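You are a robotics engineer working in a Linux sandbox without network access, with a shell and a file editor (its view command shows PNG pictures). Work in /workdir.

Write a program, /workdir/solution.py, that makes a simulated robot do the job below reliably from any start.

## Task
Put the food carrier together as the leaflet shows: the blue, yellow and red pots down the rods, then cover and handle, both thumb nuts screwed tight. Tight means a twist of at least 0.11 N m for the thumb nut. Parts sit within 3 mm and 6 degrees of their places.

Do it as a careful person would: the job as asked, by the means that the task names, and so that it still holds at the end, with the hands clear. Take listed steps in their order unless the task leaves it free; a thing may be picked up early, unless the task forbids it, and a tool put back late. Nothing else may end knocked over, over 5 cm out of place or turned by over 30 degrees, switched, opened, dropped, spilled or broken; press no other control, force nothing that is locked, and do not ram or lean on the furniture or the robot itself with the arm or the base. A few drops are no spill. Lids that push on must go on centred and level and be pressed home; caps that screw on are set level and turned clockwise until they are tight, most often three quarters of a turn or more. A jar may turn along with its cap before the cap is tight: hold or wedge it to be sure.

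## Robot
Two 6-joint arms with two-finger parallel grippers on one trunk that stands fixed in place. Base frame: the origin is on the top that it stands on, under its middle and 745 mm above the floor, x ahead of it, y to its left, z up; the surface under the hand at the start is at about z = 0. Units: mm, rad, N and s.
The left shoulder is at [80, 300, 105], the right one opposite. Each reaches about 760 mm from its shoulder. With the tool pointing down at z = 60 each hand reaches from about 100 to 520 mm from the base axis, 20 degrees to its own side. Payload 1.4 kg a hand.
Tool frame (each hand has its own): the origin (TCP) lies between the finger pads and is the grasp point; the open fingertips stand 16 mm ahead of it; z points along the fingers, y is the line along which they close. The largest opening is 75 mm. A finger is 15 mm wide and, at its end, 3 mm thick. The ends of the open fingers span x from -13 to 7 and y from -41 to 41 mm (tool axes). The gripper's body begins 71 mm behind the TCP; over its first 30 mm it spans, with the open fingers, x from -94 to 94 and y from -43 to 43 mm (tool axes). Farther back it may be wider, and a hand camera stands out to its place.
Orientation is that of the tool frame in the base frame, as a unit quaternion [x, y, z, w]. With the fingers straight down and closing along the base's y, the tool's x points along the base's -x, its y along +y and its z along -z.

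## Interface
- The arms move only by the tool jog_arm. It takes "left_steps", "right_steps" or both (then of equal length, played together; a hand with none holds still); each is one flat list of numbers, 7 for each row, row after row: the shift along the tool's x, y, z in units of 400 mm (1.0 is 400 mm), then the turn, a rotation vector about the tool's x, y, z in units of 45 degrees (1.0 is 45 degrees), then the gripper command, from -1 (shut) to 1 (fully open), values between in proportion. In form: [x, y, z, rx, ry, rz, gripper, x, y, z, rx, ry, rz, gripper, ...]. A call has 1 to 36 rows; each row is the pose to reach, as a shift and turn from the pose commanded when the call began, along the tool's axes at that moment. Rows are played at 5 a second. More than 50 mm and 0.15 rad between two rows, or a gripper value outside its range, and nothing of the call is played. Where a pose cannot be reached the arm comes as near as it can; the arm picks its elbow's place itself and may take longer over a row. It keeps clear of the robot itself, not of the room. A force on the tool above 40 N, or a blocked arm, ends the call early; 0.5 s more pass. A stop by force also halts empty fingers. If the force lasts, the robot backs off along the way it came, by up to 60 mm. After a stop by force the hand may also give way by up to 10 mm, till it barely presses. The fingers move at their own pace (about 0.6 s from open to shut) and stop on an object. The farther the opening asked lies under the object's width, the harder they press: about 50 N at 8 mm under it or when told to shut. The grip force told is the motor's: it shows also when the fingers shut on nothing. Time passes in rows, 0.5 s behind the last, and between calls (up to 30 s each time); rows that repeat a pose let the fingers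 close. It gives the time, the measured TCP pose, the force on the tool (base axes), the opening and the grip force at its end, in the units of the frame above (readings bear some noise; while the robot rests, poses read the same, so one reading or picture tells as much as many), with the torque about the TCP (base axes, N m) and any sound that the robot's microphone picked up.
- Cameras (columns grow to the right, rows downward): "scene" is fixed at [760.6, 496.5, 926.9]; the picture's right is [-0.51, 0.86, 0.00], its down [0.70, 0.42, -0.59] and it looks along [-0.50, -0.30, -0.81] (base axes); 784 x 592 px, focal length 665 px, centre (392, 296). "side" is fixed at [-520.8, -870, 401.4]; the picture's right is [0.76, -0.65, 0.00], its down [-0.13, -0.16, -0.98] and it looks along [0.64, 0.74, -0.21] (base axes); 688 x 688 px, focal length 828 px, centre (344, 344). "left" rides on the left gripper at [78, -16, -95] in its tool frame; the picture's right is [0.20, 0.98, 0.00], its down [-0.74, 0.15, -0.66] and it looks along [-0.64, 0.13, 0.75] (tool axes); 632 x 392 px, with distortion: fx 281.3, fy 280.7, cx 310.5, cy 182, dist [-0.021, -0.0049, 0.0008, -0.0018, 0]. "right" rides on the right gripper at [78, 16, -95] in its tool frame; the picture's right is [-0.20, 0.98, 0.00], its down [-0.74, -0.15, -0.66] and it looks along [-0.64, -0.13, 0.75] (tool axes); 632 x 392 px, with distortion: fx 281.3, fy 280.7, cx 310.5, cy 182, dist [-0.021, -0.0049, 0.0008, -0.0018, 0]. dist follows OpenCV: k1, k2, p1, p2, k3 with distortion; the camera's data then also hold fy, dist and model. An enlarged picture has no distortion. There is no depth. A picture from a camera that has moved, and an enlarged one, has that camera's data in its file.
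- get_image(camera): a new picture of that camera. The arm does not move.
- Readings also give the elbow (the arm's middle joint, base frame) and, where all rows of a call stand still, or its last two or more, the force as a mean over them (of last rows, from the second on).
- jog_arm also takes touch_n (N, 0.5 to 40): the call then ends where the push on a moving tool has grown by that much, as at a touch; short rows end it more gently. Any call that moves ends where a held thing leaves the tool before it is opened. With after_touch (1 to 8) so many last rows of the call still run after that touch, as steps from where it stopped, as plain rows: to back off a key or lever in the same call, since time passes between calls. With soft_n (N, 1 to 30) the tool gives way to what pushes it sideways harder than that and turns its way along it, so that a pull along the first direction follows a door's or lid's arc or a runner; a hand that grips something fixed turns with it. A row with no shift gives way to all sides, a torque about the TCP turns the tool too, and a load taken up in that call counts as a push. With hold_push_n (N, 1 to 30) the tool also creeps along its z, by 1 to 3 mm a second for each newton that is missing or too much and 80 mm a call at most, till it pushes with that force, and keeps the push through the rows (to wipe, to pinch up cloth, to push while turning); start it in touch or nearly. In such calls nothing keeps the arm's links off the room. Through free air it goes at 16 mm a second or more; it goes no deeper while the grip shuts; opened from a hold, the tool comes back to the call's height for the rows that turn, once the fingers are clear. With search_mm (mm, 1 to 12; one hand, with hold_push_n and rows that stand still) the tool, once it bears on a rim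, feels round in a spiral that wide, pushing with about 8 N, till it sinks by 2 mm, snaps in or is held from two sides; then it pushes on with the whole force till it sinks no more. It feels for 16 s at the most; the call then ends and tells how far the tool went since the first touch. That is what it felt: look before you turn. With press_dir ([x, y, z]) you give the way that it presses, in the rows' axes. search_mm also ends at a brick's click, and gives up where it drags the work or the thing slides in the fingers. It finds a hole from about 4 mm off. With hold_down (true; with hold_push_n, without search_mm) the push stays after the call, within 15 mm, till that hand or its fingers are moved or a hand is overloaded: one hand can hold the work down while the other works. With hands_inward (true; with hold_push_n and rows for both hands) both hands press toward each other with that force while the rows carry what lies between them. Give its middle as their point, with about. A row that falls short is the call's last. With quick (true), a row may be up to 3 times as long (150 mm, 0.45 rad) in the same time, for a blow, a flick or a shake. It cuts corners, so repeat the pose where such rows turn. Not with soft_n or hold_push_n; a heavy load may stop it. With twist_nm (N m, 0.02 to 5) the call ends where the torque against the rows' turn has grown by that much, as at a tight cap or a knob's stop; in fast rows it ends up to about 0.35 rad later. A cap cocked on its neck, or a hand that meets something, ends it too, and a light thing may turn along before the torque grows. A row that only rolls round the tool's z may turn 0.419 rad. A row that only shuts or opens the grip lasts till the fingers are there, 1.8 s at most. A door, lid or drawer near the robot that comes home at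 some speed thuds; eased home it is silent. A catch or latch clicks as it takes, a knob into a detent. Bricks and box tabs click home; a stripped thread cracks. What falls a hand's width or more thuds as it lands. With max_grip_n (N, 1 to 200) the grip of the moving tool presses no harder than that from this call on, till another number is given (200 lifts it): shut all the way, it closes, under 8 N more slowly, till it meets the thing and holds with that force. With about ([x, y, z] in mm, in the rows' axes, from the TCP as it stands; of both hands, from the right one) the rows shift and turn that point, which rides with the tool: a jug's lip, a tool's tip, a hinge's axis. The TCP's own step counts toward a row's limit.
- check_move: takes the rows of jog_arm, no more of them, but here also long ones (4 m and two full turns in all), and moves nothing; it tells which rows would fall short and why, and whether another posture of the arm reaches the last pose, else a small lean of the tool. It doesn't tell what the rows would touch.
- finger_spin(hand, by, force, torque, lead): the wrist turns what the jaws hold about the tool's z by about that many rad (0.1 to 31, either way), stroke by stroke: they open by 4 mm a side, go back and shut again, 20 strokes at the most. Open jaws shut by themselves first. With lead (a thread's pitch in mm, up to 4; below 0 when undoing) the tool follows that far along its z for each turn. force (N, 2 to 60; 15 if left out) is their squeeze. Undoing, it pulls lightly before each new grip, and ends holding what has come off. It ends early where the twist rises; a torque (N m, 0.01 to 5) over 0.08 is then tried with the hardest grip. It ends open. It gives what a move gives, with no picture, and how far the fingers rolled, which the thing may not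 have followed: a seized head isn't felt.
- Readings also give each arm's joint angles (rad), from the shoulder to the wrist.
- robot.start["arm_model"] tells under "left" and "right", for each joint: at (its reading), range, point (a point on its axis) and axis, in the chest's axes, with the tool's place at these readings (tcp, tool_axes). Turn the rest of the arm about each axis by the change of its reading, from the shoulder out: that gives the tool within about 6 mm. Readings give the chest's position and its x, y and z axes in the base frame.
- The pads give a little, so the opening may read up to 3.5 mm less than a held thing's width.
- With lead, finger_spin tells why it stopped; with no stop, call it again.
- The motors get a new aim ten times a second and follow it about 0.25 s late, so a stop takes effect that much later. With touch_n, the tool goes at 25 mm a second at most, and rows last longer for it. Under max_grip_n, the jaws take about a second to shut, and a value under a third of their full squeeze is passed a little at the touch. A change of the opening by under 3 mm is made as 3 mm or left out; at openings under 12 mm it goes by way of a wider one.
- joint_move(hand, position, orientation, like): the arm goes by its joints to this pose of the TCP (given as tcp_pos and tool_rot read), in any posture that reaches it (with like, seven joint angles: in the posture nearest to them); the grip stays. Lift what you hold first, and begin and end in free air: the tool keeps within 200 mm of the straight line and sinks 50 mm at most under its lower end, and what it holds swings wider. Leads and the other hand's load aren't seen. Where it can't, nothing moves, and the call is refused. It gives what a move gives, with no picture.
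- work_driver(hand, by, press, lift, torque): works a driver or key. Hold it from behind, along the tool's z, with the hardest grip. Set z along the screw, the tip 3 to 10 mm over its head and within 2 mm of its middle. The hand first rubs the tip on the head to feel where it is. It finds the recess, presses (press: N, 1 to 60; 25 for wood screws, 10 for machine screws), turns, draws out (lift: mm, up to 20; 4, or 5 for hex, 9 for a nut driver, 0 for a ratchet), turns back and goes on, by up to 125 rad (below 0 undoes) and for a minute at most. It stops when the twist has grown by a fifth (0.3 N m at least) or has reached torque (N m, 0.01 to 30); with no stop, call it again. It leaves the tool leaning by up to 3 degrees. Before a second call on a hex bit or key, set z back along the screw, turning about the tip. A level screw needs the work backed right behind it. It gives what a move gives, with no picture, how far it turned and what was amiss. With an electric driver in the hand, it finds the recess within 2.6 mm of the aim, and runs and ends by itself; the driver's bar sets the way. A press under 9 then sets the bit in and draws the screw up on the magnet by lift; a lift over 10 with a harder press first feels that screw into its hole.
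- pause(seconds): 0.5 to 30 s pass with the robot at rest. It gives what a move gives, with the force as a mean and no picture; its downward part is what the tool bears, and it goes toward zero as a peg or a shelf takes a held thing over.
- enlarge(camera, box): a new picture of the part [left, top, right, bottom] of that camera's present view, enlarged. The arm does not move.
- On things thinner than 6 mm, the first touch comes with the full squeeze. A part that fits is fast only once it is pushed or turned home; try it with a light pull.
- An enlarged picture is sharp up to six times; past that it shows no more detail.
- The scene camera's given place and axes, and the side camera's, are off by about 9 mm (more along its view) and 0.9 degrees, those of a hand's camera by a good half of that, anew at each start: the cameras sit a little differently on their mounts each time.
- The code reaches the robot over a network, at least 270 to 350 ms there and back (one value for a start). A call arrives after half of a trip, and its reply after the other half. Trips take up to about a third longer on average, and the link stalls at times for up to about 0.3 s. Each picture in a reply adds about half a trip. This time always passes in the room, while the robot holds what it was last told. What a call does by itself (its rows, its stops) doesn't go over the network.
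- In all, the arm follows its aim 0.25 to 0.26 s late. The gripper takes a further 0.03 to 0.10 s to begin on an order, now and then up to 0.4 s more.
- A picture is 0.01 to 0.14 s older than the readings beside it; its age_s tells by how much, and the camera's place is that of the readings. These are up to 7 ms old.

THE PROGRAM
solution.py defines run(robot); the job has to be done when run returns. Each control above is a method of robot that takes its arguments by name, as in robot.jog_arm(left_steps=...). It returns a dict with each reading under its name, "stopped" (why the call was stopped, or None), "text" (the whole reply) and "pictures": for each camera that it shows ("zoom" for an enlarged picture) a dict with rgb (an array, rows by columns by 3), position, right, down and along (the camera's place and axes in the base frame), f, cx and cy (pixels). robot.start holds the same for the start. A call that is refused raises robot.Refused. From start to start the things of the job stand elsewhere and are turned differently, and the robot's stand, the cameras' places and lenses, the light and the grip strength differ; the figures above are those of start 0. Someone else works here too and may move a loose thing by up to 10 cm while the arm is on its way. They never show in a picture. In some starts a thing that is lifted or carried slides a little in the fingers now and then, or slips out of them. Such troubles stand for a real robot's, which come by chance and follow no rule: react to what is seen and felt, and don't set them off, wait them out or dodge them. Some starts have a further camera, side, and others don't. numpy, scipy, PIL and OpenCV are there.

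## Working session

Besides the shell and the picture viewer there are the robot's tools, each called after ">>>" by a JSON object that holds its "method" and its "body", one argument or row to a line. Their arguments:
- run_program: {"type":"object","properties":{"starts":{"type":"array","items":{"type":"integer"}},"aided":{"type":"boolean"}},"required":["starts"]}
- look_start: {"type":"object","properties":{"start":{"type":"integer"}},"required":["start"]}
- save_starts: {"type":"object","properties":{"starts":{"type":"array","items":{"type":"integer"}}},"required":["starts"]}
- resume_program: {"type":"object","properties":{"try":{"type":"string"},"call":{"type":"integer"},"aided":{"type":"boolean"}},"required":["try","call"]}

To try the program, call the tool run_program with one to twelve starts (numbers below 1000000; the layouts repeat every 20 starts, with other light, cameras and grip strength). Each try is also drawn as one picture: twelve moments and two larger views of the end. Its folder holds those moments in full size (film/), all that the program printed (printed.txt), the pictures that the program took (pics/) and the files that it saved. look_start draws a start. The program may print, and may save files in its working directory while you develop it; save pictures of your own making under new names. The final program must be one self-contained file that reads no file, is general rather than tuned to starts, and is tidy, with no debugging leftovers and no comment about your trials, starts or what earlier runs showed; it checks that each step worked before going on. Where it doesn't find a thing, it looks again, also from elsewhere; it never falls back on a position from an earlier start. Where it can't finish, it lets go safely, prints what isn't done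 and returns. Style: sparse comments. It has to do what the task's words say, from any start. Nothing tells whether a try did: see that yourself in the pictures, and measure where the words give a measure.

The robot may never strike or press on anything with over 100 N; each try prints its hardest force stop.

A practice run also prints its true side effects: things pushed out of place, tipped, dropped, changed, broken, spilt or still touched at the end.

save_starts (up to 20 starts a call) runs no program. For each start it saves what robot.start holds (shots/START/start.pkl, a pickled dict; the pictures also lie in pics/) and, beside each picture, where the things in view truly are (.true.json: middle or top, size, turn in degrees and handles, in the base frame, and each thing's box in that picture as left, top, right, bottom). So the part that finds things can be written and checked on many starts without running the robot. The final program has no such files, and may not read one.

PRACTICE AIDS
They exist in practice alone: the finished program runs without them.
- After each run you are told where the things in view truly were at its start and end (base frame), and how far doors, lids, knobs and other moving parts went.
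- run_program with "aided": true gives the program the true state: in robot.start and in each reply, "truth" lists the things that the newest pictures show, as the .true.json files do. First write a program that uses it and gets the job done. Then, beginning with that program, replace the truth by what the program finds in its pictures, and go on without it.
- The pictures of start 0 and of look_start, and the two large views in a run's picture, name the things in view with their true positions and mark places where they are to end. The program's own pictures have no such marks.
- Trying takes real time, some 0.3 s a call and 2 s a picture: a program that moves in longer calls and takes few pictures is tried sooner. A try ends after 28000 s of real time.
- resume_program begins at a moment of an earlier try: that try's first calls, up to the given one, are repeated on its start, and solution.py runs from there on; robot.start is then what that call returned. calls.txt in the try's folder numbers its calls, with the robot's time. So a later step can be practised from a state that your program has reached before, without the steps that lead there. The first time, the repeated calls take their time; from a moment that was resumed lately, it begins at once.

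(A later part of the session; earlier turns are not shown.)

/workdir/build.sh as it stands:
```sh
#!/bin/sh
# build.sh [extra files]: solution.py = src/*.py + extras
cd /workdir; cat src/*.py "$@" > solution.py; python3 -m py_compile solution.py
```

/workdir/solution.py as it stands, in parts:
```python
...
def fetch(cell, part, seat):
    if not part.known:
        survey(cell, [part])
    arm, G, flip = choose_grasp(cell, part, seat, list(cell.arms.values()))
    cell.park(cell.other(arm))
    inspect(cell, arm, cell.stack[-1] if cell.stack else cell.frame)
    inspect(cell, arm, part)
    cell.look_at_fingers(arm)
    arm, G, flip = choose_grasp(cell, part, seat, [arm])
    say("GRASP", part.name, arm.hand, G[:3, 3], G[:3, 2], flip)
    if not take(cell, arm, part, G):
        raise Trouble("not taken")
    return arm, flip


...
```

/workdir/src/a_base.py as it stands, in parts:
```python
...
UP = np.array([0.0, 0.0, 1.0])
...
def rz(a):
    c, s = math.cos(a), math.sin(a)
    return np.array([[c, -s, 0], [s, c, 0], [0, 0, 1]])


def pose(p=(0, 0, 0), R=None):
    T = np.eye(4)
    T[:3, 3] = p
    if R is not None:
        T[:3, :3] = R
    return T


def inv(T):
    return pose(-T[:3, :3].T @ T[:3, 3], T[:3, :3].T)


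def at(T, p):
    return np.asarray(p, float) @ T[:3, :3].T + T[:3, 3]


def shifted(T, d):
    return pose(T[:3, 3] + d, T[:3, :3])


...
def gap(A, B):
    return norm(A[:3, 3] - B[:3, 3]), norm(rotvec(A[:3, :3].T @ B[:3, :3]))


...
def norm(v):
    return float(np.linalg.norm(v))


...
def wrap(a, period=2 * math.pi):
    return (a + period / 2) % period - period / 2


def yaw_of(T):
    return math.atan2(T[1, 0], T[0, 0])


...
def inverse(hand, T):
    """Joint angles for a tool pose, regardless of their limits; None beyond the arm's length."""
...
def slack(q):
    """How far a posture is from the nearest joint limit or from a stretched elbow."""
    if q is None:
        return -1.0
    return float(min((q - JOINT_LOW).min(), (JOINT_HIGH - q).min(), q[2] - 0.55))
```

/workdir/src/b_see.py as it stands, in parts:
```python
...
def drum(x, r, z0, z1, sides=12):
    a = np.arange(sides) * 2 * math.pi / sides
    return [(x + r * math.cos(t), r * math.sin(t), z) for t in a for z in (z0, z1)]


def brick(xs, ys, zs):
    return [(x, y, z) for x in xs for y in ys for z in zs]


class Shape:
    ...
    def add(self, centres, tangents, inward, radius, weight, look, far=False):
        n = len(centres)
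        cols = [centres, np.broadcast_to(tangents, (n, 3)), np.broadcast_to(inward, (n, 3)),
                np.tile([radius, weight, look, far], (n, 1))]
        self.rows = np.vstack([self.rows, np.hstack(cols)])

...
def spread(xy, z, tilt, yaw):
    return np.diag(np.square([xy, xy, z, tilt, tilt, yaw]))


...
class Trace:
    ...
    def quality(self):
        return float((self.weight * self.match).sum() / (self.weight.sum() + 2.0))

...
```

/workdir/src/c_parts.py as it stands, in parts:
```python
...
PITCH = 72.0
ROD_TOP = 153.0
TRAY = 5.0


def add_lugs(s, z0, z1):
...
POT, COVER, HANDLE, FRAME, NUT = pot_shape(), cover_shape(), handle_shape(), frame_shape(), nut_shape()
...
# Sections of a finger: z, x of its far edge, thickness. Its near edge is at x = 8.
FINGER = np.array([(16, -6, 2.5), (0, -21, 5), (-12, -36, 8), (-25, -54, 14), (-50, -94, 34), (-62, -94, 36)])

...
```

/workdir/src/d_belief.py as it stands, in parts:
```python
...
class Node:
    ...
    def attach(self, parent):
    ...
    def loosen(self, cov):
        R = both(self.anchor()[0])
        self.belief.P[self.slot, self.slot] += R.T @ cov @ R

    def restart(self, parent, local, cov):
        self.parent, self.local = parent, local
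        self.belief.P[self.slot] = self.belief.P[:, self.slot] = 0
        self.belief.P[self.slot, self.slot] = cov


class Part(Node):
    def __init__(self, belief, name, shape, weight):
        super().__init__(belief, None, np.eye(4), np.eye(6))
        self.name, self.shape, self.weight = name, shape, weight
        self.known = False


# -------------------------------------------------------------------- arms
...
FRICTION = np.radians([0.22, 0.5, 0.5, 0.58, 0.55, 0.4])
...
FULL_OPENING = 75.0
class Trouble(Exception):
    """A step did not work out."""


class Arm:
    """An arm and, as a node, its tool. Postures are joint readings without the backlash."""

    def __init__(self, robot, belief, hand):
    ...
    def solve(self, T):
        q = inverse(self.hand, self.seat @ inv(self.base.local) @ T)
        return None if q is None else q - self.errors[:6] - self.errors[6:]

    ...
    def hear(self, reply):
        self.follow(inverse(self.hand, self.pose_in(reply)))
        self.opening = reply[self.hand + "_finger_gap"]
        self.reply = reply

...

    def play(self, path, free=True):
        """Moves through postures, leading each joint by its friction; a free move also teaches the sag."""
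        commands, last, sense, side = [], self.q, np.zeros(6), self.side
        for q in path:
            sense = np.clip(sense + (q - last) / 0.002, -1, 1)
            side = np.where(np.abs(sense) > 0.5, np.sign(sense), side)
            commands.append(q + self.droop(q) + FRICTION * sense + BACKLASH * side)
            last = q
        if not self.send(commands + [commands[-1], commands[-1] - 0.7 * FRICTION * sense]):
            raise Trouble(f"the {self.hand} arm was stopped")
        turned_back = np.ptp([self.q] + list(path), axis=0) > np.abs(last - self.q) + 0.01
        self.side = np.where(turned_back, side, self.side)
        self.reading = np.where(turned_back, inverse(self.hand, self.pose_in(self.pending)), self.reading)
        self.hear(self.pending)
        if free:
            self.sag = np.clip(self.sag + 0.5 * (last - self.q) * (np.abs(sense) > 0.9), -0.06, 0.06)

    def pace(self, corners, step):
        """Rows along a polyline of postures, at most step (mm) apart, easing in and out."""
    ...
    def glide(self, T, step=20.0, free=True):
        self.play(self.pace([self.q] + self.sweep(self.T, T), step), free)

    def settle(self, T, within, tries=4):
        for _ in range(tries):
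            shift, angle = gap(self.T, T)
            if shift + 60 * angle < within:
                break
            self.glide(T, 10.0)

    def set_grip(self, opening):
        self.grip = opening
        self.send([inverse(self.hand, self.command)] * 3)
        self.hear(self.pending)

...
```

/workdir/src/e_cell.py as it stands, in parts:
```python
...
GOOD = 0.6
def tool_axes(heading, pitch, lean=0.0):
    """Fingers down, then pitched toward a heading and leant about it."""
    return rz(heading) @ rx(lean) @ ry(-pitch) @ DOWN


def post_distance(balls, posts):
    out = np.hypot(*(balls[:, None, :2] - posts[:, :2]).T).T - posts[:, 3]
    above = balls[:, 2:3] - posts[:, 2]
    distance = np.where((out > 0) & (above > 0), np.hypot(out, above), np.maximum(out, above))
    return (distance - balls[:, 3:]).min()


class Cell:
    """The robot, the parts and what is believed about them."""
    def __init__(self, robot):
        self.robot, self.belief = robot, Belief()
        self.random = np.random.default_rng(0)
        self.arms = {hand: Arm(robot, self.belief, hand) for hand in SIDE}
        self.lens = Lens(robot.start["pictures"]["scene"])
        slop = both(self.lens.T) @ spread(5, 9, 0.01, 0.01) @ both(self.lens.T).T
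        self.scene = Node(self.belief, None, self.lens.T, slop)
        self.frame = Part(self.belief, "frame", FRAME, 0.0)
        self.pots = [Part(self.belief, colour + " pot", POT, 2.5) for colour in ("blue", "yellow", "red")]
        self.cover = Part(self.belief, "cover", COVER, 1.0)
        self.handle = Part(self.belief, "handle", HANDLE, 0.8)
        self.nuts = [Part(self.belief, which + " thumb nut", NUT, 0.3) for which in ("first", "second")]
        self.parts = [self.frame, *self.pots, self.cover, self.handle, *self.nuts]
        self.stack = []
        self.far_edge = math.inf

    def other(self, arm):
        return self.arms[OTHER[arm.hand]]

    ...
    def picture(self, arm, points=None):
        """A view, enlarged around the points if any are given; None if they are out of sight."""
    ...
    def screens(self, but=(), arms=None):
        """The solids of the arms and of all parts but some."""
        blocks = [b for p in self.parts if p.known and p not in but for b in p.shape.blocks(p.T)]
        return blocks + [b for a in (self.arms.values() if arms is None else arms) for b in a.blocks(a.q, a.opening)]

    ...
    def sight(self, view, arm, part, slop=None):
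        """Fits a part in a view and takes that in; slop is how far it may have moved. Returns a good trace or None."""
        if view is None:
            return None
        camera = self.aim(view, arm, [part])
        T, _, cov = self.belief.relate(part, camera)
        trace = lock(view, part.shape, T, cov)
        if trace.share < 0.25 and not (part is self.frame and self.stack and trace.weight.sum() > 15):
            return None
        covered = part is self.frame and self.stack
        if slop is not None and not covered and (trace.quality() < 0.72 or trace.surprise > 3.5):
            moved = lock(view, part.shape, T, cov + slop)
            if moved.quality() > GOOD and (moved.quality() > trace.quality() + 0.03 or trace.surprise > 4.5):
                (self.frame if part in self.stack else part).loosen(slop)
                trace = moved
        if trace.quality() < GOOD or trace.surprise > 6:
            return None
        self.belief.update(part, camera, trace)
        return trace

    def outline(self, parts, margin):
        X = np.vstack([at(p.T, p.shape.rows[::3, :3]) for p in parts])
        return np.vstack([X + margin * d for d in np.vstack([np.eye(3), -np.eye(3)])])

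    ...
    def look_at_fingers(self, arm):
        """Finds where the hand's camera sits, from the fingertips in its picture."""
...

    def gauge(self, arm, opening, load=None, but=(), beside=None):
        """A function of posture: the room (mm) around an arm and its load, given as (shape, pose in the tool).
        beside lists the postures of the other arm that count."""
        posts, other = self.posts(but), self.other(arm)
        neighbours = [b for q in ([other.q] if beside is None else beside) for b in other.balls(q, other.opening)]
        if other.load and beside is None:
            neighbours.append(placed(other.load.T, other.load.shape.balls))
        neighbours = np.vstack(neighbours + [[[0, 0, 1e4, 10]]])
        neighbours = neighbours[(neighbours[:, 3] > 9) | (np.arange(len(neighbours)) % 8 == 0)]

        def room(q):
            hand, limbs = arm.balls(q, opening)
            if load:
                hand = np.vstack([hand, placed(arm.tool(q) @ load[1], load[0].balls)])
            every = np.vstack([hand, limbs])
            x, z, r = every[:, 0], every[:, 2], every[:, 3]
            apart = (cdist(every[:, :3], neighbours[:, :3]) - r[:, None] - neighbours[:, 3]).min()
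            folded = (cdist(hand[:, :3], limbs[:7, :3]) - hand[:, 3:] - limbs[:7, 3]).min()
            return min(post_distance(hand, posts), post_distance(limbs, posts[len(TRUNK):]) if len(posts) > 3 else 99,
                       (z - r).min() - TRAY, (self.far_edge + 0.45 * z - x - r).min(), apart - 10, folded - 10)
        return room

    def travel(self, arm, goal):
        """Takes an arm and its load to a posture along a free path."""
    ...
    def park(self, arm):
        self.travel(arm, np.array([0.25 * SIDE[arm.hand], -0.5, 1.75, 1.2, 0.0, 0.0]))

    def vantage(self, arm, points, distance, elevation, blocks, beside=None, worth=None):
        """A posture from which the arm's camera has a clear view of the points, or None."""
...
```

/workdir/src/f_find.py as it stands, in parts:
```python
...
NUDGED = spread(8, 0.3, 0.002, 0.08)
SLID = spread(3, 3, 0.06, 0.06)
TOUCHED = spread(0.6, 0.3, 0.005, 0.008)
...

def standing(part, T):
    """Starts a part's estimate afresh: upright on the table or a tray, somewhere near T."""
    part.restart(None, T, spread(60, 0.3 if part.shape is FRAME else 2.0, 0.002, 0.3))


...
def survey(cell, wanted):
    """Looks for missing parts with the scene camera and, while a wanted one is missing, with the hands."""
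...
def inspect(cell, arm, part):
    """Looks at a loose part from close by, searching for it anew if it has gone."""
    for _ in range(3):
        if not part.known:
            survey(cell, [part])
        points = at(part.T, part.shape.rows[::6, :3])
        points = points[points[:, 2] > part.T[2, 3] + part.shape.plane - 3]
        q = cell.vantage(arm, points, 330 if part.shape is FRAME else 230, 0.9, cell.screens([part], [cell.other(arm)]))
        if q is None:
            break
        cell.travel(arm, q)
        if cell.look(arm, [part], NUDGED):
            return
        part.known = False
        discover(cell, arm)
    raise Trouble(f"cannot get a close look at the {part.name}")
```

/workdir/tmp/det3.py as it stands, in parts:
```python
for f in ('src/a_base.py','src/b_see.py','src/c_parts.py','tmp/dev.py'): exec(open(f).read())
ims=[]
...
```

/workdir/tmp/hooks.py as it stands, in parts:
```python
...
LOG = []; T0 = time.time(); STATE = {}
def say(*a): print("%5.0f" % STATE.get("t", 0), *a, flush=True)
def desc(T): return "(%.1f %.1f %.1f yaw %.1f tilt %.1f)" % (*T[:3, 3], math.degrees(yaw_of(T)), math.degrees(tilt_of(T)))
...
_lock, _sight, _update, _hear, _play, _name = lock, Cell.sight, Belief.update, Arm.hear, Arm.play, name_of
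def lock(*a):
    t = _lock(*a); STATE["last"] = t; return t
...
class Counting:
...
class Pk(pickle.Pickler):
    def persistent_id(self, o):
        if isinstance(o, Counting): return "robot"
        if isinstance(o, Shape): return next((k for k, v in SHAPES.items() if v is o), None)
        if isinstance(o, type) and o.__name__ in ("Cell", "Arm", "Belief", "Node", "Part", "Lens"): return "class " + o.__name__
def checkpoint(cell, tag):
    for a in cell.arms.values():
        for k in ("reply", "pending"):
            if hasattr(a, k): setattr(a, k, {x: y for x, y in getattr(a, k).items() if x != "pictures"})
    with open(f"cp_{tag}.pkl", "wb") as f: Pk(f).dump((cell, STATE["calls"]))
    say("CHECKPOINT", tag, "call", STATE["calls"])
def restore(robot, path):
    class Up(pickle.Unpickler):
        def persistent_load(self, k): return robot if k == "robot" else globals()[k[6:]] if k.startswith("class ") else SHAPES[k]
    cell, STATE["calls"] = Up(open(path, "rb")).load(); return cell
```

```bash
cd /workdir && cp -r src old/src_0130 && python3 - <<'EOF'
p='src/c_parts.py'; s=open(p).read()
s=s.replace("FINGER = np.array([(16, -6, 2.5), (0, -21, 5), (-12, -36, 8), (-25, -54, 14), (-50, -94, 34), (-62, -94, 36)])",
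"FINGER = np.array([(16, -6, 2.5), (0, -22, 5.5), (-12, -35, 8), (-25, -50, 13), (-50, -90, 21), (-62, -97, 24)])")
s=s.replace("TRAY = 5.0\n","TRAY = 5.0\nTRAY_RIM = 12.0\n")
open(p,'w').write(s)

p='src/d_belief.py'; s=open(p).read()
s=s.replace('''class Part(Node):
    def __init__(self, belief, name, shape, weight):
        super().__init__(belief, None, np.eye(4), np.eye(6))
        self.name, self.shape, self.weight = name, shape, weight
''','''class Part(Node):
    """A part with its weight (N) and its place in the frame: a height, and for a nut the rod's end (1 or -1)."""

    def __init__(self, belief, name, shape, weight, seat):
        super().__init__(belief, None, np.eye(4), np.eye(6))
        self.name, self.shape, self.weight, self.seat, self.end = name, shape, weight, seat, 0
''')
s=s.replace('''    def play(self, path, free=True):
''','''    def play(self, path, free=True, **options):
''').replace('''        if not self.send(commands + [commands[-1], commands[-1] - 0.7 * FRICTION * sense]):
            raise Trouble(f"the {self.hand} arm was stopped")
''','''        if not self.send(commands + [commands[-1], commands[-1] - 0.7 * FRICTION * sense], **options):
            raise Stopped(f"the {self.hand} arm was {self.reply['stopped'] or 'out of reach'}")
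''').replace('''    """A step did not work out."""
''','''    """A step did not work out."""


class Stopped(Trouble):
    """A move ended early."""
''')
open(p,'w').write(s)

p='src/e_cell.py'; s=open(p).read()
a=s.index('        self.frame = Part('); b=s.index('        self.parts = [')
s=s[:a]+'''        self.frame = Part(self.belief, "frame", FRAME, 0.0, 0.0)
        self.pots = [Part(self.belief, name + " pot", POT, 2.5, 6.0 + 40 * k)
                     for k, name in enumerate(("blue", "yellow", "red"))]
        self.cover = Part(self.belief, "cover", COVER, 1.5, 123.6)
        self.handle = Part(self.belief, "handle", HANDLE, 1.0, 137.4)
        self.nuts = [Part(self.belief, which + " thumb nut", NUT, 0.4, 147.0) for which in ("first", "second")]
'''+s[b:]
s=s.replace("        self.stack = []\n","        self.stack = [self.frame]\n")
a=s.index('        if trace.share < 0.25 and not'); b=s.index('        if trace.quality() < GOOD or trace.surprise > 6')
s=s[:a]+'''        if trace.share < 0.25 and not (part is self.frame and len(self.stack) > 1 and trace.weight.sum() > 15):
            return None
        if slop is not None and trace.share > 0.4 and (trace.quality() < 0.68 or trace.surprise > 4):
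            moved = lock(view, part.shape, T, cov + slop)
            if moved.quality() > max(0.66, trace.quality() + (0.04 if trace.surprise < 4 else -0.01)):
                (self.frame if part.parent is self.frame else part).loosen(slop)
                trace = moved
'''+s[b:]
s=s.replace('''    def gauge(self, arm, opening, load=None, but=(), beside=None):''','''    def gauge(self, arm, opening, load=None, but=(), beside=None, floor=TRAY):''')
s=s.replace("(z - r).min() - TRAY,","(z - r - np.where(r > 15, TRAY_RIM, floor)).min(),")
open(p,'w').write(s)
EOF
cat > src/g_job.py <<'EOF'


# ------------------------------------------------------- taking and placing

# For each kind of part: finger opening to take it, width when held, height of the mouths of its holes.
OPENING = {POT: 26.0, COVER: 46.0, HANDLE: 40.0, NUT: 44.0}
WIDTH = {POT: 4.3, COVER: 22.8, HANDLE: 16.6, NUT: 24.3}
MOUTH = {POT: 27.3, COVER: 6.1, HANDLE: 0.0, NUT: 0.0}
HOVER = ROD_TOP + 18


def degrees(*span):
    return np.radians(np.arange(*span))


def holding(point, R, depth):
    """The tool pose with axes R whose pads meet at a point that lies depth ahead of the TCP."""
    return pose(np.array(point) - depth * R[:, 2], R)


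def nut_grasp(heading, pitch):
    return holding([0, 0, 11], tool_axes(heading, pitch), 16 - (9 - 8 * math.sin(pitch)) / math.cos(pitch))


def grasps(shape):
    """Tool poses in a part's frame, each with a measure of how much it is liked."""
    if shape is POT:
        return [(holding(rz(spot) @ [59, 0, 31], tool_axes(spot + turn_by, pitch), 8),
                 -0.25 * abs(math.cos(spot)) - 0.3 * abs(pitch - 0.4))
                for spot in np.r_[degrees(50, 131, 10), degrees(230, 311, 10)]
                for turn_by in (math.pi / 2, -math.pi / 2) for pitch in degrees(10, 46, 5)]
    if shape is COVER:
        return [(holding([0, 0, 23], tool_axes(heading, pitch), 7), -0.3 * pitch)
                for heading in degrees(0, 360, 10) for pitch in degrees(10, 41, 5)]
    if shape is NUT:
        return [(nut_grasp(heading, pitch), -0.2 * pitch)
                for heading in degrees(0, 360, 15) for pitch in degrees(15, 46, 5)]
    return [(holding([0, 0, 45.2], tool_axes(heading, pitch, lean), 3), -0.3 * math.hypot(pitch - 0.2, lean))
            for heading in (0, math.pi) for pitch in degrees(-10, 41, 5) for lean in degrees(-40, 41, 5)]


def backed(T, distance):
    return T @ pose([0, 0, -distance])


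def on_rods(cell, part, z, spin):
    return cell.frame.T @ pose([part.end * PITCH, 0, z], rz(spin))


def ways_on(cell, part):
    """The ways down the rods, each as poses of the part from the top to its seat."""
    return [[on_rods(cell, part, z, spin) for z in np.linspace(HOVER, part.seat, 4)]
            for spin in degrees(0, 360, 15 if part.end else 180)]


def ways_down(cell, part):
    """The ways of setting a part down on a free spot of the table that both hands reach."""
    posts = cell.posts([part])
    spots = [np.array([x, y, 0.0]) for x in (220, 250, 280) for y in (-20, 10, 40, 70, 200)]
    spot = max(spots, key=lambda p: min(post_distance(np.r_[p, 0][None], posts), 110) - 0.1 * norm(p - [250, 0, 0]))
    return [[pose(spot + z * UP, rz(spin)) for z in (50, 0)] for spin in degrees(0, 360, 15)]


def rating(arm, poses, room):
    """How comfortably an arm passes through some tool poses."""
    postures = []
    for T in poses:
        postures.append(arm.solve(T))
        if slack(postures[-1]) < 0.07 or postures[-1][2] > 2.35:
            return -math.inf
    clear = min(map(room, postures))
    return min(*map(slack, postures), 0.3) + 0.04 * min(clear - 10, 0) if clear > 1 else -math.inf


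def way_chooser(cell, arm, part, ways):
    """A function of the grasp: the rating of the best of the ways, and that way."""
    room, rated = cell.gauge(arm, WIDTH[part.shape] + 11, but=[part], beside=[], floor=-2), {}

    def rate(way, G):
        key = tuple((way[0] @ G).round(2).flat)
        if key not in rated:
            rated[key] = rating(arm, [T @ G for T in way], room)
        return rated[key], way
    return lambda G: max((rate(way, G) for way in ways), key=lambda option: option[0])


def choose_grasp(cell, part, arms, ways):
    """The arm and grasp that serve best for taking a part and for placing it by one of the ways; None if none do."""
    best, T = (-math.inf, None), part.T
    for arm in arms:
        room = cell.gauge(arm, OPENING[part.shape], but=[part], beside=[], floor=T[2, 3] - 2)
        choose_way = way_chooser(cell, arm, part, ways)
        for G, liking in grasps(part.shape):
            score = liking + rating(arm, (shifted(T @ G, 60 * UP), backed(T @ G, 60), T @ G), room)
            if score + 0.3 > best[0]:
                best = max(best, (score + choose_way(G)[0], (arm, G)), key=lambda option: option[0])
    return best[1]


def holds(arm, part):
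    return abs(arm.opening - WIDTH[part.shape]) < 2.8


def take(cell, arm, part, G):
    """Grasps and lifts a part."""
    arm.set_grip(OPENING[part.shape])
    planned = part.T
    cell.travel(arm, arm.solve(backed(planned @ G, 60)))
    for distance in (25, 0, None):
        if not cell.look(arm, [part], NUDGED) or gap(part.T, planned)[0] > 15:
            raise Trouble("it is no longer where it was")
        if distance is not None:
            arm.glide(backed(part.T @ G, distance), 12.0)
    arm.settle(part.T @ G, 2.0)
    arm.set_grip(0.0)
    if not holds(arm, part):
        raise Trouble("the fingers did not close on it")
    part.attach(arm)
    part.loosen(SLID)
    arm.load = part
    arm.glide(shifted(arm.T, 30 * UP), 10.0)
    if not holds(arm, part) or not cell.look(arm, [part], SLID):
        raise Trouble("it did not come up with the hand")


def release(cell, arm, parent, rise):
    part, arm.load = arm.load, None
    part.attach(parent)
    arm.set_grip(WIDTH[part.shape] + 11)
    part.loosen(SLID)
    arm.glide(shifted(arm.T, rise * UP), 15.0)


def set_down(cell, arm):
    """Stands the held part on the table."""
    part = arm.load
    score, (above, below) = way_chooser(cell, arm, part, ways_down(cell, part))(inv(part.local))
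    if score == -math.inf:
        raise Trouble(f"there is nowhere to put the {part.name}")
    cell.travel(arm, arm.solve(above @ inv(part.local)))
    arm.glide(shifted(below, 10 * UP) @ inv(part.local), 10.0)
    arm.glide(shifted(below, -2.5 * UP) @ inv(part.local), 3.0, free=False)
    release(cell, arm, None, 50)
    standing(part, below, 6.0)


def fetch(cell, part, arms):
    """Picks a part up so that it can go on the rods; one that lies badly for that is first set down elsewhere."""
    for _ in range(2):
        if not part.known:
            survey(cell, [part])
        ways = functools.partial(ways_on, cell, part)
        choice = choose_grasp(cell, part, arms, ways())
        direct = bool(choice)
        if not direct:
            ways = functools.partial(ways_down, cell, part)
            choice = choose_grasp(cell, part, cell.arms.values(), ways())
        if choice:
            cell.park(cell.other(choice[0]))
            inspect(cell, choice[0], part)
            choice = choose_grasp(cell, part, choice[:1], ways())
        if not choice:
            break
        take(cell, choice[0], part, choice[1])
        if direct:
            return
        set_down(cell, choice[0])
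    raise Trouble("there is no way to hold it")


# ------------------------------------------------------------- down the rods

def misfit(cell, part):
    """How far the worst of a part's holes is off its rod, and the heights of the holes over the rods' tips."""
    holes = [[x, 0, MOUTH[part.shape]] for x in ((0,) if part.end else (PITCH, -PITCH))]
    x, y, z = at(inv(cell.frame.T) @ part.T, holes).T
    return np.hypot(np.abs(x) - PITCH, y).max(), z - ROD_TOP


def post_watcher(cell, arm, part, postures):
    """Brings the other hand's camera to where it sees the rods' tips past the working arm; returns that arm or None."""
    watcher = cell.other(arm)
    points = [p for k in ((part.end,) if part.end else (1, -1))
              for p in drum(k * PITCH, 5, ROD_TOP - 6, ROD_TOP + 1, 4) + drum(k * PITCH, 14, ROD_TOP + 9, ROD_TOP + 18, 6)]
    blocks = cell.screens([part], []) + arm.blocks(postures[-1], arm.opening)
    blocks += part.shape.blocks(arm.tool(postures[-1]) @ part.local)
    q = cell.vantage(watcher, at(cell.frame.T, points), 240, 0.6, blocks, postures)
    if q is None:
        return None
    cell.travel(watcher, q)
    return watcher


def watch(cell, eyes, part):
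    """Measures a part and the carrier with several cameras."""
    rods = at(cell.frame.T, brick((-95, 95), (-25, 25), (ROD_TOP - 45, ROD_TOP + 10)))
    points = np.vstack([rods, cell.outline([part], 8), cell.outline(cell.stack[3:][-1:] or [part], 4)])
    others = [p for p in dict.fromkeys([*cell.stack[:-3:-1], cell.frame]) if p is not part]
    seen = set()
    for eye in eyes:
        view = cell.picture(eye, points)
        if cell.sight(view, eye, part, SLID if isinstance(part.parent, Arm) else None):
            seen.add(part)
        seen |= {p for p in others if cell.sight(view, eye, p, NUDGED if p is others[0] else None)}
    if part not in seen or len(seen) < 2:
        raise Trouble("it or the carrier is out of sight")


def thread(cell, arm, part):
    """Lowers the held part down the rods onto its seat."""
    score, way = way_chooser(cell, arm, part, ways_on(cell, part))(inv(part.local))
    if score == -math.inf:
        set_down(cell, arm)
        raise Trouble("it cannot go on as it is held")
    spin, level = yaw_of(inv(cell.frame.T) @ way[0]), ROD_TOP - MOUTH[part.shape]

    def place(z):
        return on_rods(cell, part, z, spin) @ inv(part.local)

    cell.travel(arm, arm.solve(place(HOVER)))
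    watcher = post_watcher(cell, arm, part, [arm.solve(place(z)) for z in (part.seat, HOVER, level + 5)])
    eyes = [arm, None] + ([watcher] if watcher else [])
    watch(cell, eyes, part)
    for attempt in range(6):
        for height in (14, 8, 4.5, 3.5, 3.5, 3.5, 3.5, 3.5):
            arm.glide(place(level + height), 6.0)
            watch(cell, eyes, part)
            off, over = misfit(cell, part)
            if off < (0.55 if part.end else 0.8) and over.max() < 6:
                break
        arm.glide(place(level - 5), 3.0, free=False)
        for touched in (cell.frame, part):
            touched.loosen(TOUCHED)
        watch(cell, eyes, part)
        off, over = misfit(cell, part)
        if off < 1.8 and over.max() < -2.2:
            break
    else:
        raise Trouble("it does not go over the rods")
    if level - part.seat > 20:
        arm.glide(place(part.seat + 8), 10.0, free=False)
    arm.glide(place(part.seat - 2), 3.0, free=False)
    cell.frame.loosen(4 * TOUCHED)
    release(cell, arm, cell.frame, HOVER - part.seat)
    watch(cell, eyes, part)
    if not part.end:
        cell.stack.append(part)


def recover(cell):
    reply = cell.robot.pause(seconds=1.0)
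    for arm in cell.arms.values():
        arm.hear(reply)
        if arm.load and not holds(arm, arm.load):
            arm.load.known, arm.load = False, None
        if not arm.load:
            arm.set_grip(min(arm.opening + 11, FULL_OPENING))


def mount(cell, part, arms):
    for _ in range(6):
        try:
            if not any(arm.load for arm in arms):
                fetch(cell, part, arms)
            return thread(cell, part.parent, part)
        except Trouble as trouble:
            print(f"{part.name}: {trouble}")
            recover(cell)
    raise Trouble(f"the {part.name} is not in its place")


# ------------------------------------------------------------ the thumb nuts

GAPE = 35.0


def swing(cell, arm, centre, pitch, but, beside):
    """The widest clockwise run of headings over which the open fingers can go round a nut."""
    room = cell.gauge(arm, GAPE, but=but, beside=beside)
    headings = math.atan2(*(centre - arm.seat[:3, 3])[1::-1]) + degrees(90, -91, -5)
    runs, count = ndimage.label([rating(arm, [pose(centre) @ nut_grasp(h, pitch)], room) > -math.inf for h in headings])
    return max([headings[runs == k + 1] for k in range(count)] + [[]], key=len)


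def best_swing(cell, arm, centre, but, beside):
    """The pitch that gives the widest swing, and that swing."""
    options = [(pitch, swing(cell, arm, centre, pitch, but, beside)) for pitch in degrees(15, 51, 5)]
    return max(options, key=lambda option: min(len(option[1]), 26) - 4 * option[0])


def share_rods(cell):
    """Which end of the carrier each arm screws."""
    def strokes(arm, end):
        centre = at(cell.frame.T, [end * PITCH, 0, 142])
        return 1 / (len(best_swing(cell, arm, centre, cell.nuts, [])[1]) + 0.01)
    left, right = cell.arms.values()
    end = min((1, -1), key=lambda end: strokes(left, end) + strokes(right, -end))
    return {left: end, right: -end}


class Screwer:
    """One hand at work on one nut."""

    def __init__(self, cell, arm, nut):
        self.cell, self.arm, self.nut = cell, arm, nut
        self.heading = self.pitch = None
        self.gripping = False
        self.idle = []

    def centre(self):
        return at(self.cell.frame.T, [self.nut.end * PITCH, 0, self.nut.local[2, 3]])

    def tool(self, heading, rise=0.0):
        return pose(self.centre() + rise * UP) @ nut_grasp(heading, self.pitch)

    def arc(self, heading, rise, step, **options):
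        arm = self.arm
        headings = np.linspace(self.heading, heading, 2 + int(abs(heading - self.heading) / 0.08))[1:]
        postures = [arm.solve(self.tool(h, rise)) for h in headings]
        if min(map(slack, postures)) < 0:
            raise Trouble("the nut is out of reach")
        try:
            arm.play(arm.pace([arm.q] + postures, step), not self.gripping, **options)
        finally:
            self.heading = heading + wrap(math.atan2(-arm.T[0, 1], arm.T[1, 1]) - heading)

    def look(self, eye):
        cell = self.cell
        view = cell.picture(eye, cell.outline([self.nut, cell.handle], 8))
        seen = [cell.sight(view, eye, self.nut, NUDGED), cell.sight(view, eye, cell.handle), cell.sight(view, eye, cell.cover)]
        return bool(seen[0])

    def height(self):
        """How far the nut stands above the handle's foot."""
        foot = at(self.cell.handle.T, [[PITCH, 0, 4], [-PITCH, 0, 4]])
        return self.nut.T[2, 3] - min(foot, key=lambda p: norm(p - self.nut.T[:3, 3]))[2]

    def plan(self, beside):
        self.pitch, self.swing = best_swing(self.cell, self.arm, self.centre(), [self.nut], beside)
        if len(self.swing) < 3:
            raise Trouble(f"there is no room to turn the {self.nut.name}")

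    def come(self, heading):
        """Brings the open fingers down round the nut."""
        self.arm.set_grip(GAPE)
        self.cell.travel(self.arm, self.arm.solve(self.tool(heading, 25)))
        self.look(self.arm)
        self.arm.glide(self.tool(heading, 8), 8.0)
        self.heading = heading

    def grip(self):
        if not self.look(self.arm):
            raise Trouble(f"the {self.nut.name} is out of sight")
        self.arm.settle(self.tool(self.heading), 1.8)
        self.arm.set_grip(0.0)
        if not holds(self.arm, self.nut):
            raise Trouble(f"the fingers missed the {self.nut.name}")
        self.gripping = True

    def let_go(self):
        self.arm.set_grip(GAPE)
        self.gripping = False
        for touched in (self.cell.frame, self.cell.handle):
            touched.loosen(TOUCHED)

    def leave(self):
        self.let_go()
        self.arm.glide(shifted(self.arm.T, 25 * UP), 10.0)

    def regrip(self):
        self.let_go()
        self.arc(self.swing[0], 0.0, 36.0)
        self.grip()

    def twist(self):
        """The torque against clockwise turning, about the nut's axis."""
        reply, hand = self.arm.reply, self.arm.hand
        lever = (self.arm.T[:3, 3] - self.centre()) / 1000
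        return reply[hand + "_torque"][2] + np.cross(lever, reply[hand + "_wrist_force"])[2]

    def turn(self, heading, step, **options):
        """Turns the nut toward a heading; False if it met resistance."""
        before = self.heading
        try:
            self.arc(heading, -1.2, step, **options)
            return True
        except Stopped:
            return False
        finally:
            self.nut.local = shifted(self.nut.local, (self.heading - before) / (2 * math.pi) * UP)
            self.nut.loosen(spread(0, 0.1, 0, 0))

    def run_down(self, clear):
        """Turns the nut down until it stands that far above the handle or meets resistance."""
        for _ in range(90):
            left = (self.height() - clear) * 2 * math.pi
            if left < 0.3:
                return
            if not self.turn(max(self.swing[-1], self.heading - left), 30.0 if self.height() > 1.3 else 12.0, twist_nm=0.1):
                return
            self.idle.append(self.twist())
            self.regrip()
        raise Trouble(f"the {self.nut.name} does not go down")


def run(robot):
    cell = Cell(robot)
    for arm in cell.arms.values():
        arm.play(arm.pace([arm.q, arm.q + [0, -0.25, 0, 0.1, 0, 0]], 20.0))
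    survey(cell, cell.parts)
    return cell
EOF
python3 - <<'EOF'
p='/workdir/src/f_find.py'; s=open(p).read()
s=s.replace('''def standing(part, T):
    """Starts a part's estimate afresh: upright on the table or a tray, somewhere near T."""
    part.restart(None, T, spread(60, 0.3 if part.shape is FRAME else 2.0, 0.002, 0.3))
''','''def standing(part, T, doubt=60.0):
    """Starts a part's estimate afresh: upright on the table or a tray, within doubt of T."""
    part.restart(None, T, spread(doubt, 0.3 if part.shape is FRAME else 2.0, 0.002, 0 if part.shape is NUT else 0.3))
''')
s=s.replace('''        if cell.look(arm, [part], NUDGED):
            return
''','''        cell.look_at_fingers(arm)
        if cell.look(arm, [part], NUDGED):
            return
''')
open(p,'w').write(s)
p='/workdir/tmp/hooks.py'; s=open(p).read()
s=s.replace('''def play(self, path, free=True):
    _play(self, path, free)
''','''def play(self, path, free=True, **k):
    q0, r0, c0 = self.q.copy(), self.reading.copy(), inverse(self.hand, self.command); STATE["sent"] = []
    _play(self, path, free, **k)
    LOG.append(dict(hand=self.hand, q0=q0, r0=r0, c0=c0, path=np.array(path), sent=np.array(STATE["sent"]), reading=self.reading.copy(), q=self.q.copy(), free=free, load=self.load and (self.load.name, self.load.local.copy()), F=self.reply[self.hand + "_wrist_force"], M=self.reply[self.hand + "_torque"]))
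    if len(LOG) % 10 == 0: pickle.dump(LOG, open("moves.pkl", "wb"))
''')
s+='''
_send, _misfit, _choose, _release, _thread = Arm.send, misfit, choose_grasp, release, thread
def send(self, commands, **k):
    STATE["sent"] = list(commands); return _send(self, commands, **k)
Arm.send = send
def misfit(cell, part):
    r = _misfit(cell, part); say("misfit %.2f" % r[0], r[1]); return r
def choose_grasp(cell, part, arms, ways):
    t = time.process_time(); r = _choose(cell, part, arms, ways)
    say("GRASP", part.name, len(ways[0]), *((r[0].hand, r[1][:3, 3], "pitch %.0f" % math.degrees(math.acos(-r[1][2, 2]))) if r else ("none",)), "%.1fs" % (time.process_time() - t)); return r
def release(cell, arm, parent, rise):
    say("release", arm.load.name, desc(inv(cell.frame.T) @ arm.load.T if parent else arm.load.T)); _release(cell, arm, parent, rise)
def thread(cell, arm, part):
    _thread(cell, arm, part); say("rests", part.name, desc(part.local), "frame", desc(cell.frame.T))
_turn = Screwer.turn
def sturn(self, heading, step, **k):
    h = self.heading; r = _turn(self, heading, step, **k)
    say("turn", self.arm.hand, "%.0f of %.0f" % (math.degrees(h - self.heading), math.degrees(h - heading)), r, "twist %.3f" % self.twist(), "lag %.1f" % math.degrees(self.heading - heading), "height %.2f" % self.height(), "F", np.array(self.arm.reply[self.arm.hand + "_wrist_force"]), "gap", self.arm.opening, "frame", desc(self.cell.frame.T)); return r
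Screwer.turn = sturn
def truth(*names): return [(t["name"], t["centre"], t["yaw"]) for t in STATE["reply"].get("truth", []) if any(n in t["name"] for n in names)]
'''
s=s.replace('"Part", "Lens")','"Part", "Lens", "Screwer")')
open(p,'w').write(s)
EOF
cat > tmp/exp.py <<'EOF'
def run(robot):
    STATE["verbose"] = True
    robot = Counting(robot)
    cell = restore(robot, "/workdir/runs/013_start0/cp_handle.pkl")
    cell.stack = [cell.frame] + cell.stack
    for p, z in zip(cell.parts, (0, 6, 46, 86, 123.6, 137.4, 147, 147)): p.seat, p.end = z, 0
    ends = share_rods(cell); say({a.hand: e for a, e in ends.items()})
    nuts = sorted(cell.nuts, key=lambda n: -n.T[1, 3]); cell.hands = []
    for (arm, end), nut in zip(ends.items(), nuts):
        nut.end = end
        mount(cell, nut, [arm])
        nut.restart(cell.frame, pose([end * PITCH, 0, nut.local[2, 3]]), spread(0.15, 0.3, 0.003, 0))
        cell.park(cell.other(arm))
        s = Screwer(cell, arm, nut); cell.hands.append(s); s.plan([]); say("swing", math.degrees(s.pitch), np.degrees(s.swing[[0, -1]]))
        s.come(s.swing[0]); s.grip(); s.run_down(1.0); s.leave()
        checkpoint(cell, "nut" + arm.hand)
EOF
./build.sh tmp/hooks.py tmp/exp.py
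```

```text
(no output)
```

>>> {"method": "resume_program", "body": {
  "try": "013_start0",
  "call": 264
}}

```text
start 0: the program crashed; ended at 990 s after 235 calls; force stops 0; side effects: none; picture: runs/020_start0/film.png
truly, at the start (base frame, mm): carrier frame middle [389.0, 76.0, 76.0], turned 127.0 degrees; blue enamel pot middle [320.0, -133.0, 27.0], turned 0.0 degrees; yellow enamel pot middle [308.0, 550.0, 27.0], turned 0.0 degrees; red enamel pot middle [307.0, 400.0, 27.0], turned 0.0 degrees; enamel cover middle [320.0, -283.0, 20.0], turned 0.0 degrees; carrying handle middle [442.0, 475.0, 32.0], turned -90.0 degrees; thumb nut middle [452.0, -148.0, 13.0], turned -90.0 degrees; thumb nut middle [452.0, -228.0, 13.0], turned -90.0 degrees; cover tray middle [355.0, -208.0, 6.0], turned -90.0 degrees; pot tray middle [342.0, 475.0, 6.0], turned -90.0 degrees; food carrier leaflet middle [605.0, 127.0, 133.0], turned -90.0 degrees; linen tray middle [505.0, -203.0, -157.0], turned -90.0 degrees; brown carton front bottom flap middle [86.0, 237.0, -161.0], turned to 0.0 degrees (shut 90.0, open 0.0)
truly, at the end (base frame, mm): carrier frame middle [389.0, 76.0, 76.0], turned 127.0 degrees; blue enamel pot middle [389.0, 75.0, 28.0], turned -53.0 degrees; yellow enamel pot middle [389.0, 75.0, 68.0], turned -53.0 degrees; red enamel pot middle [390.0, 76.0, 108.0], turned -53.0 degrees; enamel cover middle [390.0, 76.0, 138.0], turned 127.0 degrees; carrying handle middle [388.0, 77.0, 164.0], turned 127.0 degrees; thumb nut middle [346.0, 134.0, 154.0], turned 87.0 degrees; thumb nut middle [423.0, -96.0, 13.0], turned -152.0 degrees; pot tray middle [342.0, 475.0, 6.0], turned -90.0 degrees; cover tray middle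 [355.0, -208.0, 6.0], turned -90.0 degrees; balcony door left sash middle [289.0, 741.0, 362.0], slid to 0.0 (shut 0.0, open 600.0); food carrier leaflet middle [605.0, 127.0, 133.0], turned -90.0 degrees
truly, parts that move: brown carton front bottom flap turns from 90 (shut) to 0 (open) degrees: 0 at the start, 0 to 0 on the way, 0 at the end; balcony door left sash slides from 0 (shut) to 600 (open) mm: 0 at the start, 0 to 0 on the way, 0 at the end
 2.08] dq [ 0.04 -0.61 -0.07  0.25 -0.18  0.15] sag [-0.28  0.39 -0.19 -0.23 -0.    0.52] F [-0.1  0.  -0.3] 74.6
  935    move left 10 err [ 0.35  0.75 -1.82] dq [ 0.31  0.22  0.22 -0.26  0.32  0.29] sag [-0.44  0.28 -0.31 -0.1  -0.16  0.37] F [-0.6 -0.3  0.2] 74.6
  938    move left 9 err [-0.9   0.25 -0.63] dq [-0.04 -0.13  0.16  0.07 -0.22 -0.01] sag [-0.42  0.35 -0.39 -0.13 -0.05  0.37] F [-1.1  0.7 -2.2] 74.6
  944    move right 21 err [-0.9  -0.44 -0.73] dq [-0.15  0.04  0.1   0.17 -0.18 -0.05] sag [ 0.02  0.01 -0.09  0.02  0.05  0.12] F [-0.5 -0.8 -1.8] 55.1
  950    move right 21 err [-1.18  0.7   1.02] dq [ 0.3   0.08 -0.42  0.56  0.26  0.01] sag [-0.13 -0.03  0.11 -0.26 -0.08  0.11] F [-0.7  0.1 -0.6] 55.1
  954    move left 11 err [ 0.88 -0.21 -1.16] dq [-0.14  0.38  0.07 -0.13  0.09  0.12] sag [-0.35  0.16 -0.42 -0.07 -0.1   0.32] F [0.9 0.4 0.5] 74.6
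  958    move left 11 err [-0.71 -0.56 -0.22] dq [-0.08 -0.2   0.15  0.03 -0.02 -0.14] sag [-0.31  0.25 -0.5  -0.08 -0.09  0.39] F [0.1 1.5 0.7] 74.6
  962    move left 12 err [-1.26  0.28 -0.14] dq [ 0.11  0.05 -0.08  0.26 -0.1   0.27] sag [-0.36  0.23 -0.46 -0.21 -0.04  0.25] F [ 0.2 -0.4 -2.2] 74.6
  966    move left 12 err [ 0.5  -0.19  0.62] dq [ 0.04  0.1  -0.17  0.02  0.11 -0.18] sag [-0.38  0.18 -0.37 -0.22 -0.09  0.34] F [1.1 2.2 1.8] 74.6
  971    move right 20 err [ 1.    0.35 -0.46] dq [-0.23  0.36 -0.27  0.06 -0.19  0.09] sag [-0.01 -0.21  0.25 -0.29  0.01  0.06] F [ 0.7 -0.2  0.2] 55.1
  977    move right 20 err [ 0.89  0.22 -0.1 ] dq [ 0.16  0.1   0.   -0.14  0.08  0.07] sag [-0.09 -0.26  0.25 -0.22 -0.03  0.03] F [0.3 0.9 1.8] 55.1
  981    move right 12 err [ 0.73 -0.81 -0.43] dq [-0.11  0.02  0.09 -0.27  0.04 -0.05] sag [-0.04 -0.27  0.2  -0.09 -0.05  0.05] F [-0.3 -0.1 -1.1] 55.1
  985    move right 12 err [-1.27  0.13 -0.88] dq [-0.15 -0.24  0.28  0.06 -0.16 -0.11] sag [ 0.04 -0.15  0.06 -0.12  0.03  0.11] F [ 0.3  0.1 -0.3] 55.1
first thumb nut: cannot find the first thumb nut
Traceback (most recent call last):
  File "solution.py", line 1695, in run
    mount(cell, nut, [arm])
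    ~~~~~^^^^^^^^^^^^^^^^^^
  File "solution.py", line 1449, in mount
    raise Trouble(f"the {part.name} is not in its place")
<run_path>.Trouble: the first thumb nut is not in its place
```

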